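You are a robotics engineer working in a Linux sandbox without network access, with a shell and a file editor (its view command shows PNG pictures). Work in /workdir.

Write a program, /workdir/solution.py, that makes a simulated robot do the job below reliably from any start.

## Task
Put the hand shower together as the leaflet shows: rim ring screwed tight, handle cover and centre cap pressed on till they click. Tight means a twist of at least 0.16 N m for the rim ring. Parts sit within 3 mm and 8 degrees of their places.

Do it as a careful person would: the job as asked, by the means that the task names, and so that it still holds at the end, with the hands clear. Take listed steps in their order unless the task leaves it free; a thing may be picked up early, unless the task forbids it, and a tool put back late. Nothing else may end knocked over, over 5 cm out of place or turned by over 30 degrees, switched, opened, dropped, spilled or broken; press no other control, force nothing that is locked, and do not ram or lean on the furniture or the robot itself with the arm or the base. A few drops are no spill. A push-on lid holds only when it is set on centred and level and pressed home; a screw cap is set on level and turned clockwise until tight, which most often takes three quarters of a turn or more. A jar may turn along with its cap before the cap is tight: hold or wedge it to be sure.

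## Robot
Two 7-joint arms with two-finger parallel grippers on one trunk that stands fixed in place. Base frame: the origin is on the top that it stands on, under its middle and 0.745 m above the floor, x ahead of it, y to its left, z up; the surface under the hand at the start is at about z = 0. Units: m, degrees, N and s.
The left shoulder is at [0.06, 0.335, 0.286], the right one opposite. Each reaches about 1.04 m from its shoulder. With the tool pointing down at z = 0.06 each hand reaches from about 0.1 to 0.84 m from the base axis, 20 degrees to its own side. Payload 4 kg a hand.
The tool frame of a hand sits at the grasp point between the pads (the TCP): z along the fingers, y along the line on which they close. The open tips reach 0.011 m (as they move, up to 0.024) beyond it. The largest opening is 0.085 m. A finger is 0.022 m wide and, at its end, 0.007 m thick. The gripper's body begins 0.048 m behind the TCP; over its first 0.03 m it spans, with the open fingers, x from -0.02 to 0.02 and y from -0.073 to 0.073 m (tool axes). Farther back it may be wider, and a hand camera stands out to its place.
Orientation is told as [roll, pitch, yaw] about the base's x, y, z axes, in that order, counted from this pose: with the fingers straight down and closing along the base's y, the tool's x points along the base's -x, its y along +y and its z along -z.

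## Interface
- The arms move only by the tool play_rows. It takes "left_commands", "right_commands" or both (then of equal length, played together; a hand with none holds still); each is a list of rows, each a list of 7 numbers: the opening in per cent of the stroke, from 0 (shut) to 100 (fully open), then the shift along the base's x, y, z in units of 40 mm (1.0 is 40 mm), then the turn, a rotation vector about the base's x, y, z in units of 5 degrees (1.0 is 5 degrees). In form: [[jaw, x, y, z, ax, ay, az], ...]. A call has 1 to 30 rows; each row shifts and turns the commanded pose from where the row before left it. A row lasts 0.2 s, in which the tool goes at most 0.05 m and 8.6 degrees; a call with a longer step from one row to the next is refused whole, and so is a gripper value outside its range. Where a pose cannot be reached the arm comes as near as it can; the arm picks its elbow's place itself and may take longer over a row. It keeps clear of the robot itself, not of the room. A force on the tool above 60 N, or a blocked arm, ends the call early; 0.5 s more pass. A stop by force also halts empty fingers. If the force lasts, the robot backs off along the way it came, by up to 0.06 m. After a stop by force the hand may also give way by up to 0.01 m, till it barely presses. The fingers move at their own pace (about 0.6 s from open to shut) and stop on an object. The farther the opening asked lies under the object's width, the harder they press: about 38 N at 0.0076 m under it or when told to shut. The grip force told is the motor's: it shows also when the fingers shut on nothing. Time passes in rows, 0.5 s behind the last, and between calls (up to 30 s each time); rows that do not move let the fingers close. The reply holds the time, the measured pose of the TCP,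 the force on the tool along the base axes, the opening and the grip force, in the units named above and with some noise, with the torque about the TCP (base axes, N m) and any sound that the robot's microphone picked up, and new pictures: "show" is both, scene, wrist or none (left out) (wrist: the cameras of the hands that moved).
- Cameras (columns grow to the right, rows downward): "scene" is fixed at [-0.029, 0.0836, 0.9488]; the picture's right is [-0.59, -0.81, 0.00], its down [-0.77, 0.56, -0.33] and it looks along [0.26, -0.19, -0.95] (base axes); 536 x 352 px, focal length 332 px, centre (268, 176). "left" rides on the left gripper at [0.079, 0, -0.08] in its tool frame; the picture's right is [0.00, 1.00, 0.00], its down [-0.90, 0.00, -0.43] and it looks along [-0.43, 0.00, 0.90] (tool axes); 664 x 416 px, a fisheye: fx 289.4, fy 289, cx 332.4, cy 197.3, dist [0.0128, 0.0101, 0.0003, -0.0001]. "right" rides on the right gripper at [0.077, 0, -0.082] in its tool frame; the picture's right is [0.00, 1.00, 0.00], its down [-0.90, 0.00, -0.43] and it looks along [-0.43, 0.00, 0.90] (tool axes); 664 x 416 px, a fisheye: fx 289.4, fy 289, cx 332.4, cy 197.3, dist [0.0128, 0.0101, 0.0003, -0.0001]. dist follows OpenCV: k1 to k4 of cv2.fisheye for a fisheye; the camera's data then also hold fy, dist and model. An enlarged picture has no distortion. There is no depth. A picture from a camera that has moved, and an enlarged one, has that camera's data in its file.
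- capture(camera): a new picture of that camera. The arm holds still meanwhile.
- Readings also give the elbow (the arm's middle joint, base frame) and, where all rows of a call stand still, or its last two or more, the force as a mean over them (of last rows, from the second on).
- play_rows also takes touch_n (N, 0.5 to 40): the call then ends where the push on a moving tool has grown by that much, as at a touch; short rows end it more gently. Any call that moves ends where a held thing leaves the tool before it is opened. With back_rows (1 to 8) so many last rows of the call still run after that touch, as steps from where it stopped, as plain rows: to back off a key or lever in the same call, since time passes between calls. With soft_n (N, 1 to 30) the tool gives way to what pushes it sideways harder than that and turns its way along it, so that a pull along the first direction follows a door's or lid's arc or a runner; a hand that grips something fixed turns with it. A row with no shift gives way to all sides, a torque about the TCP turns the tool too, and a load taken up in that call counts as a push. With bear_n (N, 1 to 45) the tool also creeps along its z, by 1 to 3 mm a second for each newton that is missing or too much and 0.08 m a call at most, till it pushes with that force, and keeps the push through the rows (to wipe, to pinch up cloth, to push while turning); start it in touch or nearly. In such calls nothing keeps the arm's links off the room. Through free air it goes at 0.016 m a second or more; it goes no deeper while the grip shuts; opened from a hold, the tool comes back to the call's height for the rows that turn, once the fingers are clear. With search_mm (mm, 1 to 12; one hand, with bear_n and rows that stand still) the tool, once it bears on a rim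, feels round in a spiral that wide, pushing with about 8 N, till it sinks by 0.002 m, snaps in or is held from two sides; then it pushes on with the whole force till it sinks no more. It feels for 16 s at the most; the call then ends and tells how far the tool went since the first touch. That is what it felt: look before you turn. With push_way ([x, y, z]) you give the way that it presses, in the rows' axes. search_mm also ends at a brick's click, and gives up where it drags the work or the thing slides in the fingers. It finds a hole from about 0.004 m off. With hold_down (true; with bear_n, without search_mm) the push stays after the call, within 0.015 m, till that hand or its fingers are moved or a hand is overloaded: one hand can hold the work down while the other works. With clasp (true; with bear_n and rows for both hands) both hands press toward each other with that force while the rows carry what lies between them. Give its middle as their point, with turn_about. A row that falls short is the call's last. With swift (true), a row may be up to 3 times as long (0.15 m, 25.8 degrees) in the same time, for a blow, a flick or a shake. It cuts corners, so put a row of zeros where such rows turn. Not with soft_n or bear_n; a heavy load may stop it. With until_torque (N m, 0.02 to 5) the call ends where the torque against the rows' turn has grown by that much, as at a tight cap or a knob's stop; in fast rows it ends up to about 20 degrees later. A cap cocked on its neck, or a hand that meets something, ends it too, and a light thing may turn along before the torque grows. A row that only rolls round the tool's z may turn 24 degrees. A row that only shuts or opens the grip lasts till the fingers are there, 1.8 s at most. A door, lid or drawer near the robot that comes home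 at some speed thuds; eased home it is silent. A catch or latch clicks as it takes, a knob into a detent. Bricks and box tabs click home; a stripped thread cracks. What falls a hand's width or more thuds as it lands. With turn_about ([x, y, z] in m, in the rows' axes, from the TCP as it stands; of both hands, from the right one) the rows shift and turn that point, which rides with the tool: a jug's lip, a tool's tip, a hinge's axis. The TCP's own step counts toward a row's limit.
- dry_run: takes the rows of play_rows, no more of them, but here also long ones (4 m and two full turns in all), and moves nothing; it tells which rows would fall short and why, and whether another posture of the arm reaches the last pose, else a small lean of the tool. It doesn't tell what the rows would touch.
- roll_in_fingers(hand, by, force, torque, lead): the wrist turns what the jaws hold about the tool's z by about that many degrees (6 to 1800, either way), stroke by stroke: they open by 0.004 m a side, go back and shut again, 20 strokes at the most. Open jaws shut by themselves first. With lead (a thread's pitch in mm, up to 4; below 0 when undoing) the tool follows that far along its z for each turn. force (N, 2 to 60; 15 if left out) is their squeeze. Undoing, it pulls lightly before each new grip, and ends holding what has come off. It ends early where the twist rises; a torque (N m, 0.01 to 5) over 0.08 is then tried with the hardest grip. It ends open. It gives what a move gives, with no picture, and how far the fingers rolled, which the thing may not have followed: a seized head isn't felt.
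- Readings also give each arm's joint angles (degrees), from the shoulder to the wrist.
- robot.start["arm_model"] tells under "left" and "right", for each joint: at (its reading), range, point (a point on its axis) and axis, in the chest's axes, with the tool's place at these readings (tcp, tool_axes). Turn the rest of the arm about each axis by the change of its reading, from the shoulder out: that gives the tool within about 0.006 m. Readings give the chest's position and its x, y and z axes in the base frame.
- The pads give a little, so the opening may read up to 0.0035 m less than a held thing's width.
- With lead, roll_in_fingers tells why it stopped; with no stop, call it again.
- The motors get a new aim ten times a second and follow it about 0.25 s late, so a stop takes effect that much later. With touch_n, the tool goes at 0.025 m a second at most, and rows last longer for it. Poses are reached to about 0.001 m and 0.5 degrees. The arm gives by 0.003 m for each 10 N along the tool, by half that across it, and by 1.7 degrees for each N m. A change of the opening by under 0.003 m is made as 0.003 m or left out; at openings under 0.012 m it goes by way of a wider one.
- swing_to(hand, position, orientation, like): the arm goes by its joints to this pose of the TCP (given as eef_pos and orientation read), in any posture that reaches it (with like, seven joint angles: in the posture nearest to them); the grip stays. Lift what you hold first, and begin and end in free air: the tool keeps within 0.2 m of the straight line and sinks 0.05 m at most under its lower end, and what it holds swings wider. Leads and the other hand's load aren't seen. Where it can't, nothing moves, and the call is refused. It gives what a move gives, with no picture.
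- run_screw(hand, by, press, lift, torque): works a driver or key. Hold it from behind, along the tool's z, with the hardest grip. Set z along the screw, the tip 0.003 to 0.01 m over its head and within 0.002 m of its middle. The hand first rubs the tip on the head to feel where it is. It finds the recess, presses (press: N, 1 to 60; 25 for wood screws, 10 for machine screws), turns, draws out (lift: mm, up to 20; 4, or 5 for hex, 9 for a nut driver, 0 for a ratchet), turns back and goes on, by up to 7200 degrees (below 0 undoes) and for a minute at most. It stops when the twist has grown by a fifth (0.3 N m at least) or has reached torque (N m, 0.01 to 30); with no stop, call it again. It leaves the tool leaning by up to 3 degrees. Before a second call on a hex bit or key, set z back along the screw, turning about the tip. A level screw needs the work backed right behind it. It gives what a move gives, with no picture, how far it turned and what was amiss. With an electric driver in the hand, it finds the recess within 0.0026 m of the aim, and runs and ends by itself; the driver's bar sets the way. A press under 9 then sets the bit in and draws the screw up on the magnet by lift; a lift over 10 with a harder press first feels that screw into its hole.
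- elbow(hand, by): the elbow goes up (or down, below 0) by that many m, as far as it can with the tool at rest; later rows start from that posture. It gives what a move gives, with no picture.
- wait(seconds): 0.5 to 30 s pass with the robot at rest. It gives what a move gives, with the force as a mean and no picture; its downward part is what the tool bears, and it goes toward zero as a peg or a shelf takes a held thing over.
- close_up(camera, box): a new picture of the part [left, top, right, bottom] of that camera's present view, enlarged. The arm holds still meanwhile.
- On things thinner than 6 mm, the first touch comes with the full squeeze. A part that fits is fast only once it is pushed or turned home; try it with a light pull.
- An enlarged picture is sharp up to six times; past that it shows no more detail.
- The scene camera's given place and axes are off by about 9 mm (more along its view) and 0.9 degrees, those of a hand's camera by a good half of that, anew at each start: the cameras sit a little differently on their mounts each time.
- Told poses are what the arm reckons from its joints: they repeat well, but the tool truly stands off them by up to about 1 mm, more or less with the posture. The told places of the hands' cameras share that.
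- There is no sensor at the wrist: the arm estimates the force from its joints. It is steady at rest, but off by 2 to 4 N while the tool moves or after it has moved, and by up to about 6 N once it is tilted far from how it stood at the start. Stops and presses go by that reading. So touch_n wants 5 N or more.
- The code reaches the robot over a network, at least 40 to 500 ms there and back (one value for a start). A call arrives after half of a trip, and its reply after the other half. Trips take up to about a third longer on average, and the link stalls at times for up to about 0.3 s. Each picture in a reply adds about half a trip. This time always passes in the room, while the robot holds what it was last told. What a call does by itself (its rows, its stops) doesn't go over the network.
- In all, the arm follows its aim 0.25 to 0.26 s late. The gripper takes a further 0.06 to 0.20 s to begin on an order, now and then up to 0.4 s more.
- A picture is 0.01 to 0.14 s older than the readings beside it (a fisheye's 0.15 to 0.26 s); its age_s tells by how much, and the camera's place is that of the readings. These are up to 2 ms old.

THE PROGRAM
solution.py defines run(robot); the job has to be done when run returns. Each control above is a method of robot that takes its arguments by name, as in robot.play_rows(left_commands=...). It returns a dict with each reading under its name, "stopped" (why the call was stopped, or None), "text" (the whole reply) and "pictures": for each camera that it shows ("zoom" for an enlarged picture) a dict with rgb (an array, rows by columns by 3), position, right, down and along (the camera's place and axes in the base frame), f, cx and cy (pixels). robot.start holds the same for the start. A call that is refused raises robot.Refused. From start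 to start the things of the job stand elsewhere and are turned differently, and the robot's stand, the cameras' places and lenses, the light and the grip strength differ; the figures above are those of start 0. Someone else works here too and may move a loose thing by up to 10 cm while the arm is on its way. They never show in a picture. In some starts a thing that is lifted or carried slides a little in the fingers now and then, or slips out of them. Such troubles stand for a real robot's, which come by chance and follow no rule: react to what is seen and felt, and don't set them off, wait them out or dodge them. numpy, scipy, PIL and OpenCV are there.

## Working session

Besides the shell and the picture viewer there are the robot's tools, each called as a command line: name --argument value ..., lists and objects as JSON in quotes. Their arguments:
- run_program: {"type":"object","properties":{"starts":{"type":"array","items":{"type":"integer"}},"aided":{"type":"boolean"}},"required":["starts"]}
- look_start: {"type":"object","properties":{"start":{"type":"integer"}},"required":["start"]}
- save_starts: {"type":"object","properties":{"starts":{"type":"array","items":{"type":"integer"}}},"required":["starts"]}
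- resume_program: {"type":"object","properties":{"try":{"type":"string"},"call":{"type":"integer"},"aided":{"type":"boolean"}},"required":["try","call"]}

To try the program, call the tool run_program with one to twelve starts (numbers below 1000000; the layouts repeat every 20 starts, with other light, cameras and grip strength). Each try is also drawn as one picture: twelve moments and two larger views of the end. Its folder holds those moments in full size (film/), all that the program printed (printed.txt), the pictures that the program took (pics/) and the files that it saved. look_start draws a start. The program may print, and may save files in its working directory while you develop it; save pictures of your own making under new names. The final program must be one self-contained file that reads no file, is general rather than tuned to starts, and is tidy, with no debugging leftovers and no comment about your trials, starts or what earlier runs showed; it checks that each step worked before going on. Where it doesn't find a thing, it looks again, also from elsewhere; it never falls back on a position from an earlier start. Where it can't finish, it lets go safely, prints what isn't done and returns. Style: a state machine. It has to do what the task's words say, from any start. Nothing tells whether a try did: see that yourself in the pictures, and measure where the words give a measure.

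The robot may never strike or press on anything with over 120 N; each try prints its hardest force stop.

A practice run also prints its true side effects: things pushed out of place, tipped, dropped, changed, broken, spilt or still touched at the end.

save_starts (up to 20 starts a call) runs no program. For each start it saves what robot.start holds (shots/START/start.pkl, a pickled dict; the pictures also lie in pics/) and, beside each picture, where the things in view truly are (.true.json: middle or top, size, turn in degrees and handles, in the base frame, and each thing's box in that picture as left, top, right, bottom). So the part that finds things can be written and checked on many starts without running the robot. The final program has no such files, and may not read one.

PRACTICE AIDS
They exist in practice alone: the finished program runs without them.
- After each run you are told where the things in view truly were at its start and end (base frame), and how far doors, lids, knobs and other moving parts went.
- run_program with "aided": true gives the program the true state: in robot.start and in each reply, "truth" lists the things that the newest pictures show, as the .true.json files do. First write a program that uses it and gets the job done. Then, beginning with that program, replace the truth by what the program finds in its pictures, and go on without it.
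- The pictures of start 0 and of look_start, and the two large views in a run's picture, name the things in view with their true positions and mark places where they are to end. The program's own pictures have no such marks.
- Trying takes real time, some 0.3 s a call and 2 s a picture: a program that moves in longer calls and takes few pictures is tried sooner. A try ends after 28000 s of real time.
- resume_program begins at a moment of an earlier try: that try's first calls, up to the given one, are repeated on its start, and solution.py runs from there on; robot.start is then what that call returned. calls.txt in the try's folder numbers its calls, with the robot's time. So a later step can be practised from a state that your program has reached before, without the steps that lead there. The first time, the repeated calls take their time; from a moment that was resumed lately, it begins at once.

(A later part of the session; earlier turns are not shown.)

```bash
cd /workdir && grep -n "feel_top" runs/030_start21/log.txt | cut -c1-200; echo; awk '/rim seal/{f=1} f' runs/030_start21/log.txt | grep -v "stopped in row.*changed by" | head -120 | cut -c1-235
```

```text
21:[55 134s] feel_top bead cartridge -> -1.4 | r [397.4, -197.9, 56.3] hd -45 gap 0.0  TRUE [396.0, -199.0, 25.0] tilt 2 yaw 135.0
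37:[83 183s] feel_top handle cover -> 0.3 | r [397.6, -198.4, 62.0] hd -45 gap 0.0  TRUE [397.0, -198.0, 31.0] tilt 0 yaw 135.0
41:[95 204s] feel_top handle cover -> -1.0 | r [397.2, -198.9, 60.7] hd -45 gap 0.0  TRUE [397.0, -199.0, 30.0] tilt 0 yaw 135.0
57:[127 257s] feel_top swirl wheel -> -0.7 | r [329.4, -131.1, 50.2] hd 60 gap 12.8  TRUE [329.0, -131.0, 22.0] tilt 0 yaw 165.0
74:[159 308s] feel_top spreader plate -> -0.8 | r [330.5, -130.3, 58.1] hd 30 gap 12.8  TRUE [329.0, -130.0, 30.0] tilt 0 yaw 140.0
91:[192 359s] feel_top nozzle plate -> -0.5 | r [329.6, -130.5, 70.3] hd -8 gap 16.0  TRUE [330.0, -130.0, 40.0] tilt 0 yaw -59.0
151:[305 609s] feel_top rim ring -> -0.7 | r [330.2, -129.5, 71.2] hd -8 gap 42.8  TRUE [329.0, -131.0, 43.0] tilt 0 yaw 74.0
168:[338 658s] feel_top centre cap -> 3.0 | r [329.7, -130.0, 86.7] hd -8 gap 0.0  TRUE [340.0, -130.0, 55.0] tilt 85 yaw -2.0

[195 363s] approach rim seal -> LOOSEN | r [178.6, -12.7, 104.4] hd 45 gap 85.2 grasp right hd 60 tips 22.0 cost 0.0 TRUE [177.0, -14.0, 22.0] tilt 0 yaw -45.0
[198 370s]       lower from [211.5, -33.9, 55.9] to 44.2: touch=False at [211.8, -33.7, 42.9] tips 18.2
[201 374s] loosen rim seal -> PICK | r [205.0, -29.7, 63.9] hd 60 gap 0.0  TRUE [176.0, -14.0, 22.0] tilt 0 yaw -44.0
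[208 385s]       lower from [197.4, -25.4, 61.8] to 43.8: touch=True at [197.1, -25.1, 46.6] tips 21.8
[209 387s] pick rim seal -> !! the fingers did not close on it | r [197.2, -24.8, 47.8] hd 60 gap 0.0  TRUE [177.0, -13.0, 22.0] tilt 0 yaw -46.0
[211 391s] recover rim seal -> APPROACH | r [196.9, -25.9, 105.7] hd 60 gap 10.0  TRUE [182.0, -19.0, 21.0] tilt 14 yaw -47.0
[215 395s]       fit approach_rims o026 c=[183.6, -19.4, 22.0] tilt=0.0 yaw=0.2 sup=0.28
[215 395s]       fit approach_rims o026 c=[182.1, -18.7, 20.1] tilt=13.2 yaw=0.6 sup=0.85
[215 395s] approach rim seal -> PICK | r [224.2, -31.0, 115.1] hd 90 gap 84.8 grasp right hd 45 tips 24.0 cost 0.5 TRUE [182.0, -19.0, 21.0] tilt 14 yaw -47.0
[222 409s]       lower from [162.9, -0.5, 65.7] to 45.9: touch=False at [163.8, 0.4, 46.6] tips 21.8
[225 414s] pick rim seal -> SET_ASIDE | r [163.5, 0.0, 105.9] hd 45 gap 4.4 held [-0.1, -27.1, -26.4] tilt 13.2 yaw -44.3 TRUE [183.0, -19.0, 85.0] tilt 5 yaw -47.0
[228 422s]       lower from [262.6, 69.7, 69.2] to 33.8: touch=True at [262.7, 69.7, 36.0] tips 11.2 part z 9.6
[230 426s] set_aside rim seal -> APPROACH | r [262.0, 69.4, 105.7] hd -15 gap 16.0  TRUE [256.0, 44.0, 14.0] tilt 0 yaw -106.0
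[232 428s]       fit approach_rims o027 c=[256.5, 43.8, 14.0] tilt=0.0 yaw=-15.0 sup=0.92
[232 428s] approach rim seal -> PICK | r [254.8, 43.5, 104.7] hd 30 gap 85.2 grasp right hd 45 tips 11.7 cost 0.0 TRUE [256.0, 44.0, 14.0] tilt 0 yaw -106.0
[239 441s]       lower from [275.8, 24.8, 57.2] to 33.5: touch=True at [275.6, 24.5, 36.2] tips 11.4
[242 446s] pick rim seal -> ALIGN | r [275.4, 24.8, 105.0] hd 45 gap 4.4 held [0.0, 27.1, -22.1] tilt 0.0 yaw 0.0 TRUE [256.0, 45.0, 83.0] tilt 0 yaw -109.0
[244 448s]       fit find_seat_rims o028 c=[329.4, -129.8, 44.0] tilt=0.0 yaw=-44.8 sup=0.87
[244 448s] find_seat rim seal -> None | r [291.0, -168.9, 104.6] hd 45 gap 4.4 seat [329.4, -129.8, 34.0] TRUE [272.0, -149.0, 83.0] tilt 0 yaw -109.0
[245 448s]       fit feel_held_rims o029 c=[272.2, -148.8, 82.0] tilt=0.6 yaw=44.9 sup=0.62
[245 448s]       fit feel_held_rims o029 c=[272.3, -148.7, 82.2] tilt=0.0 yaw=44.9 sup=0.61
[245 448s] feel_held rim seal -> True | r [291.0, -168.9, 104.6] hd 45 gap 4.4 held [1.0, 27.6, -22.3] tilt 0.2 yaw 0.0 TRUE [272.0, -149.0, 83.0] tilt 0 yaw -109.0
[252 459s]       lower from [347.5, -150.4, 75.3] to 53.3: touch=True at [347.5, -150.6, 69.9] tips 45.1 part z 47.6
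[254 463s] insert rim seal -> CHECK | r [347.8, -150.9, 104.4] hd 45 gap 14.0  TRUE [329.0, -130.0, 34.0] tilt 0 yaw -110.0
[254 463s] check rim seal -> CHECK_SEAL | r [347.8, -150.9, 104.4] hd 45 gap 14.0  TRUE [329.0, -130.0, 34.0] tilt 0 yaw -110.0
[256 464s]       fit check_seal_rims o030 c=[329.8, -130.2, 34.0] tilt=0.0 yaw=-44.8 sup=0.61
[256 464s] check_seal rim seal -> APPROACH | r [287.2, -171.7, 104.6] hd 45 gap 84.8  TRUE [329.0, -130.0, 34.0] tilt 0 yaw -110.0
[258 467s]       fit approach_rimr o031 c=[374.0, -303.0, 18.5] tilt=0.0 yaw=0.0 sup=0.84
[258 467s] approach rim ring -> PICK | r [375.0, -304.0, 104.5] hd 20 gap 84.8 grasp right hd 10 tips 15.5 cost 0.0 TRUE [374.0, -303.0, 19.0] tilt 0 yaw 79.0
[265 478s]       lower from [374.1, -302.6, 48.1] to 34.6: touch=False at [373.8, -303.8, 34.0] tips 17.3
[268 483s] pick rim ring -> ALIGN | r [373.8, -303.6, 104.3] hd 10 gap 59.6 held [-0.1, 0.0, -15.6] tilt 0.0 yaw 0.0 TRUE [374.0, -304.0, 89.0] tilt 0 yaw 79.0
[269 485s]     play_rows {} -> stopped in row 5 (right hand): the held thing left the tool; the commanded pose is now the measured one
[269 485s] find_seat rim ring -> !! it slipped out of the fingers | r [304.0, -187.4, 104.6] hd 10 gap 0.0 seat [329.4, -129.8, 43.0] TRUE [326.0, -224.0, 19.0] tilt 0 yaw 74.0
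[271 488s] recover rim ring -> APPROACH | r [304.0, -187.5, 104.5] hd 10 gap 10.0  TRUE [326.0, -224.0, 19.0] tilt 0 yaw 74.0
[271 488s] approach rim ring -> SURVEY | r [304.0, -187.5, 104.5] hd 10 gap 10.0 grasp right hd 10 tips 15.5 cost 0.0 TRUE [326.0, -224.0, 19.0] tilt 0 yaw 74.0
[273 490s] survey rim ring -> APPROACH | r [332.9, -176.5, 300.3] hd 45 gap 85.2 {'rim ri': [326.0, -224.0], 'centre': [493.0, -165.0]} TRUE [326.0, -224.0, 19.0] tilt 0 yaw 74.0
[275 494s]       fit approach_rimr o032 c=[326.0, -223.7, 18.5] tilt=0.0 yaw=0.0 sup=0.87
[275 494s] approach rim ring -> PICK | r [324.7, -224.4, 105.3] hd 40 gap 85.2 grasp right hd 40 tips 15.5 cost 0.0 TRUE [326.0, -224.0, 19.0] tilt 0 yaw 74.0
[282 505s]       lower from [326.5, -223.5, 48.4] to 34.6: touch=False at [326.2, -223.9, 33.8] tips 17.2
[285 510s] pick rim ring -> ALIGN | r [326.2, -223.7, 105.3] hd 40 gap 60.0 held [0.1, 0.0, -15.6] tilt 0.0 yaw 0.0 TRUE [326.0, -224.0, 90.0] tilt 0 yaw 74.0
[287 512s]       fit find_seat_rimr o033 c=[329.7, -129.8, 44.0] tilt=0.0 yaw=-44.8 sup=0.90
[287 512s] find_seat rim ring -> None | r [286.6, -165.3, 104.4] hd 40 gap 60.0 seat [329.7, -129.8, 43.0] TRUE [286.0, -166.0, 89.0] tilt 0 yaw 74.0
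[288 512s]       fit feel_held_rimr o034 c=[287.0, -165.2, 89.0] tilt=0.1 yaw=40.0 sup=0.86
[288 512s]       fit feel_held_rimr o034 c=[286.9, -165.2, 88.9] tilt=0.0 yaw=40.0 sup=0.88
[288 512s] feel_held rim ring -> True | r [286.6, -165.3, 104.4] hd 40 gap 60.0 held [0.3, -0.1, -15.5] tilt 0.1 yaw -0.0 TRUE [286.0, -166.0, 89.0] tilt 0 yaw 74.0
[295 524s]       lower from [330.3, -130.4, 70.5] to 55.5: touch=True at [329.7, -130.8, 62.0] tips 42.9 part z 46.5
[295 524s] insert rim ring -> TIGHTEN | r [329.7, -130.8, 62.0] hd 40 gap 60.0  TRUE [329.0, -131.0, 47.0] tilt 0 yaw 74.0
[296 582s]     roll_in_fingers {'hand': 'right', 'by': 1080.0, 'force': 25.0, 'torque': 0.4, 'lead': 2.0} -> fingers rolled: 706.0 | strokes: 6 | stopped: the twist at the wrist rose to the torque asked for
[297 594s]     roll_in_fingers {'hand': 'right', 'by': 1080.0, 'force': 25.0, 'torque': 0.4, 'lead': 2.0} -> fingers rolled: 2.0 | strokes: 2 | stopped: the twist at the wrist rose to the torque asked for
[298 596s] tighten rim ring -> CHECK | r [328.5, -129.8, 105.1] hd -87 gap 73.6  TRUE [329.0, -131.0, 43.0] tilt 0 yaw 74.0
[305 609s]       lower from [330.2, -129.2, 92.7] to 67.9: touch=True at [330.2, -129.5, 71.2] tips 48.7
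[305 609s] feel_top rim ring -> -0.7 | r [330.2, -129.5, 71.2] hd -8 gap 42.8  TRUE [329.0, -131.0, 43.0] tilt 0 yaw 74.0
[306 610s] check rim ring -> APPROACH | r [330.2, -129.6, 105.3] hd -8 gap 42.8  TRUE [329.0, -131.0, 43.0] tilt 0 yaw 74.0
[308 612s]       fit approach_centrec o035 c=[491.6, -165.9, 18.0] tilt=0.0 yaw=0.0 sup=1.00
[308 612s] approach centre cap -> PICK | r [492.9, -165.4, 104.9] hd -10 gap 84.8 grasp right hd 350 tips 15.0 cost 0.4 TRUE [491.0, -166.0, 18.0] tilt 0 yaw 2.0
[315 624s]       lower from [492.0, -166.1, 55.6] to 39.8: touch=False at [492.1, -166.0, 39.7] tips 15.5
[318 629s] pick centre cap -> ALIGN | r [492.4, -165.3, 105.1] hd -10 gap 17.6 held [-0.6, 0.0, -21.7] tilt 0.0 yaw 0.0 TRUE [492.0, -165.0, 84.0] tilt 0 yaw 2.0
[320 632s]       fit find_seat_centrec o036 c=[329.6, -130.7, 44.0] tilt=0.0 yaw=-44.8 sup=0.82
[320 632s] find_seat centre cap -> None | r [275.6, -122.2, 104.9] hd -8 gap 17.6 seat [329.6, -130.7, 53.0] TRUE [275.0, -122.0, 83.0] tilt 0 yaw 4.0
[321 632s]       fit feel_held_centrec o037 c=[271.7, -121.0, 76.7] tilt=1.8 yaw=-7.8 sup=0.67
[321 632s] feel_held centre cap -> True | r [275.6, -122.2, 104.9] hd -8 gap 17.6 held [-3.9, 0.5, -28.2] tilt 2.0 yaw -0.0 TRUE [275.0, -122.0, 83.0] tilt 0 yaw 4.0
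[328 644s]       lower from [333.0, -131.4, 91.5] to 78.2: touch=True at [333.3, -131.0, 81.4] tips 56.6 part z 53.2
[330 647s] insert centre cap -> PRESS | r [332.7, -131.6, 104.9] hd -8 gap 27.6  TRUE [340.0, -130.0, 55.0] tilt 85 yaw 5.0
[337 656s]       lower from [329.7, -130.3, 94.4] to 79.7: touch=True at [330.0, -130.0, 86.9] tips 62.2
[338 658s]       lower from [330.0, -130.0, 86.9] to 79.7: touch=True at [329.7, -130.0, 86.7] tips 62.0
[338 658s] feel_top centre cap -> 3.0 | r [329.7, -130.0, 86.7] hd -8 gap 0.0  TRUE [340.0, -130.0, 55.0] tilt 85 yaw -2.0
[350 676s] press centre cap -> !! it does not click | r [329.9, -130.4, 104.4] hd -8 gap 0.0  TRUE [342.0, -124.0, 55.0] tilt 90 yaw -85.0
[352 678s] recover centre cap -> APPROACH | r [329.8, -130.4, 104.3] hd -8 gap 10.0  TRUE [342.0, -124.0, 55.0] tilt 90 yaw -85.0
[352 678s] approach centre cap -> SURVEY | r [329.8, -130.4, 104.3] hd -8 gap 10.0 grasp right hd 350 tips 15.0 cost 0.4 TRUE [342.0, -124.0, 55.0] tilt 90 yaw -85.0
[354 681s] survey centre cap -> APPROACH | r [333.4, -177.0, 299.6] hd 45 gap 84.8 {'centre': [655.0, -239.0]} TRUE [342.0, -124.0, 55.0] tilt 90 yaw -85.0
[358 688s]       fit approach_centrec o039 c=[644.3, -228.8, 18.0] tilt=0.0 yaw=0.0 sup=0.17
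[358 688s]       fit approach_centrec o039 c=[658.2, -228.0, 6.0] tilt=0.0 yaw=0.0 sup=0.06
[358 688s]       fit approach_centrec o039 c=[665.1, -250.7, 49.8] tilt=10.7 yaw=-2.1 sup=0.16
[358 688s] approach centre cap -> !! it is not where it was seen | r [602.2, -245.9, 115.2] hd -60 gap 84.8 grasp right hd 350 tips 15.0 cost 0.4 TRUE [342.0, -124.0, 55.0] tilt 90 yaw -85.0
[359 690s] recover centre cap -> APPROACH | r [602.3, -245.9, 115.1] hd -60 gap 84.8  TRUE [342.0, -124.0, 55.0] tilt 90 yaw -85.0
[359 690s] approach centre cap -> SURVEY | r [602.3, -245.9, 115.1] hd -60 gap 84.8 grasp right hd 350 tips 15.0 cost 0.4 TRUE [342.0, -124.0, 55.0] tilt 90 yaw -85.0
[361 695s] survey centre cap -> APPROACH | r [333.0, -175.9, 300.0] hd 46 gap 84.8 {'centre': [645.0, -228.0]} TRUE [342.0, -124.0, 55.0] tilt 90 yaw -85.0
[365 702s]       fit approach_centrec o041 c=[660.0, -232.0, 18.0] tilt=0.0 yaw=0.0 sup=0.06
[365 702s]       fit approach_centrec o041 c=[660.0, -228.0, 6.0] tilt=0.0 yaw=0.0 sup=0.05
[365 702s]       fit approach_centrec o041 c=[656.7, -242.8, 9.4] tilt=72.1 yaw=-31.1 sup=0.27
[365 702s] approach centre cap -> !! it is not where it was seen | r [592.5, -216.5, 114.2] hd -80 gap 84.8 grasp right hd 350 tips 15.0 cost 0.4 TRUE [342.0, -124.0, 55.0] tilt 90 yaw -85.0
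[366 705s] recover centre cap -> APPROACH | r [592.7, -216.5, 114.1] hd -80 gap 84.8  TRUE [342.0, -124.0, 55.0] tilt 90 yaw -85.0
[366 705s] approach centre cap -> SURVEY | r [592.7, -216.5, 114.1] hd -80 gap 84.8 grasp right hd 350 tips 15.0 cost 0.4 TRUE [342.0, -124.0, 55.0] tilt 90 yaw -85.0
[368 709s] survey centre cap -> APPROACH | r [333.7, -176.1, 300.4] hd 45 gap 84.8 {'centre': [-74.0, -3.0]} TRUE [342.0, -124.0, 55.0] tilt 90 yaw -85.0
[369 713s] approach centre cap -> !! the move ended early (out of reach) | r [56.3, -58.6, 166.3] hd 137 gap 84.8 grasp right hd 350 tips 15.0 cost 0.4 TRUE [342.0, -124.0, 55.0] tilt 90 yaw -85.0
[370 714s] recover centre cap -> APPROACH | r [56.4, -58.5, 166.6] hd 137 gap 84.8  TRUE [342.0, -124.0, 55.0] tilt 90 yaw -85.0
[374 732s] approach centre cap -> !! the move ended early (out of reach) | l [38.6, -38.0, 176.6] hd -147 gap 85.2 grasp right hd 350 tips 15.0 cost 0.4 TRUE [342.0, -124.0, 55.0] tilt 90 yaw -85.0
[375 733s] recover centre cap -> APPROACH | l [39.0, -38.3, 176.9] hd -146 gap 85.2  TRUE [342.0, -124.0, 55.0] tilt 90 yaw -85.0
[376 734s] approach centre cap -> !! the move ended early (out of reach) | l [39.0, -38.3, 176.8] hd -146 gap 85.2 grasp right hd 350 tips 15.0 cost 0.4 TRUE [342.0, -124.0, 55.0] tilt 90 yaw -85.0
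[377 735s] recover centre cap -> APPROACH | l [39.0, -38.3, 176.8] hd -146 gap 85.2  TRUE [342.0, -124.0, 55.0] tilt 90 yaw -85.0
[381 752s] approach centre cap -> !! the move ended early (out of reach) | r [47.5, -41.5, 180.7] hd 137 gap 84.8 grasp right hd 350 tips 15.0 cost 0.4 TRUE [342.0, -124.0, 55.0] tilt 90 yaw -85.0
[382 752s] recover centre cap -> APPROACH | r [48.0, -41.4, 181.0] hd 137 gap 84.8  TRUE [342.0, -124.0, 55.0] tilt 90 yaw -85.0
[383 754s] approach centre cap -> !! the move ended early (out of reach) | r [47.9, -41.4, 181.0] hd 137 gap 84.8 grasp right hd 350 tips 15.0 cost 0.4 TRUE [342.0, -124.0, 55.0] tilt 90 yaw -85.0
[384 755s] recover centre cap -> APPROACH | r [47.9, -41.2, 181.0] hd 137 gap 84.8  TRUE [342.0, -124.0, 55.0] tilt 90 yaw -85.0
[388 771s] approach centre cap -> !! the move ended early (out of reach) | l [38.4, -38.1, 176.1] hd -146 gap 85.2 grasp right hd 350 tips 15.0 cost 0.4 TRUE [342.0, -124.0, 55.0] tilt 90 yaw -85.0
[389 772s] recover centre cap -> APPROACH | l [38.7, -38.0, 176.0] hd -146 gap 85.2  TRUE [342.0, -124.0, 55.0] tilt 90 yaw -85.0
[390 773s] approach centre cap -> !! the move ended early (out of reach) | l [38.7, -38.0, 176.0] hd -146 gap 85.2 grasp right hd 350 tips 15.0 cost 0.4 TRUE [342.0, -124.0, 55.0] tilt 90 yaw -85.0
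[391 774s] recover centre cap -> APPROACH | l [38.7, -38.0, 176.0] hd -146 gap 85.2  TRUE [342.0, -124.0, 55.0] tilt 90 yaw -85.0
[395 791s] approach centre cap -> !! the move ended early (out of reach) | r [47.5, -41.3, 181.1] hd 137 gap 84.8 grasp right hd 350 tips 15.0 cost 0.4 TRUE [342.0, -124.0, 55.0] tilt 90 yaw -85.0
[396 792s] recover centre cap -> APPROACH | r [47.5, -41.4, 181.0] hd 137 gap 84.8  TRUE [342.0, -124.0, 55.0] tilt 90 yaw -85.0
[397 793s] approach centre cap -> !! the move ended early (out of reach) | r [47.5, -41.4, 181.0] hd 137 gap 84.8 grasp right hd 350 tips 15.0 cost 0.4 TRUE [342.0, -124.0, 55.0] tilt 90 yaw -85.0
[398 794s] recover centre cap -> APPROACH | r [47.5, -41.4, 181.0] hd 137 gap 84.8  TRUE [342.0, -124.0, 55.0] tilt 90 yaw -85.0
[402 811s] approach centre cap -> !! the move ended early (out of reach) | l [38.3, -38.1, 175.6] hd -146 gap 85.2 grasp right hd 350 tips 15.0 cost 0.4 TRUE [342.0, -124.0, 55.0] tilt 90 yaw -85.0
[403 812s] recover centre cap -> APPROACH | l [38.8, -38.5, 176.0] hd -146 gap 85.2  TRUE [342.0, -124.0, 55.0] tilt 90 yaw -85.0
[404 813s] approach centre cap -> !! the move ended early (out of reach) | l [38.7, -38.4, 176.0] hd -146 gap 85.2 grasp right hd 350 tips 15.0 cost 0.4 TRUE [342.0, -124.0, 55.0] tilt 90 yaw -85.0
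[405 814s] recover centre cap -> APPROACH | l [38.7, -38.4, 175.9] hd -146 gap 85.2  TRUE [342.0, -124.0, 55.0] tilt 90 yaw -85.0
[409 830s] approach centre cap -> !! the move ended early (out of reach) | r [47.3, -42.0, 181.4] hd 137 gap 84.8 grasp right hd 350 tips 15.0 cost 0.4 TRUE [342.0, -124.0, 55.0] tilt 90 yaw -85.0
[412 838s] finish centre cap -> None | r [265.7, -580.4, 359.7] hd -50 gap 84.8  TRUE [342.0, -124.0, 55.0] tilt 90 yaw -85.0
```

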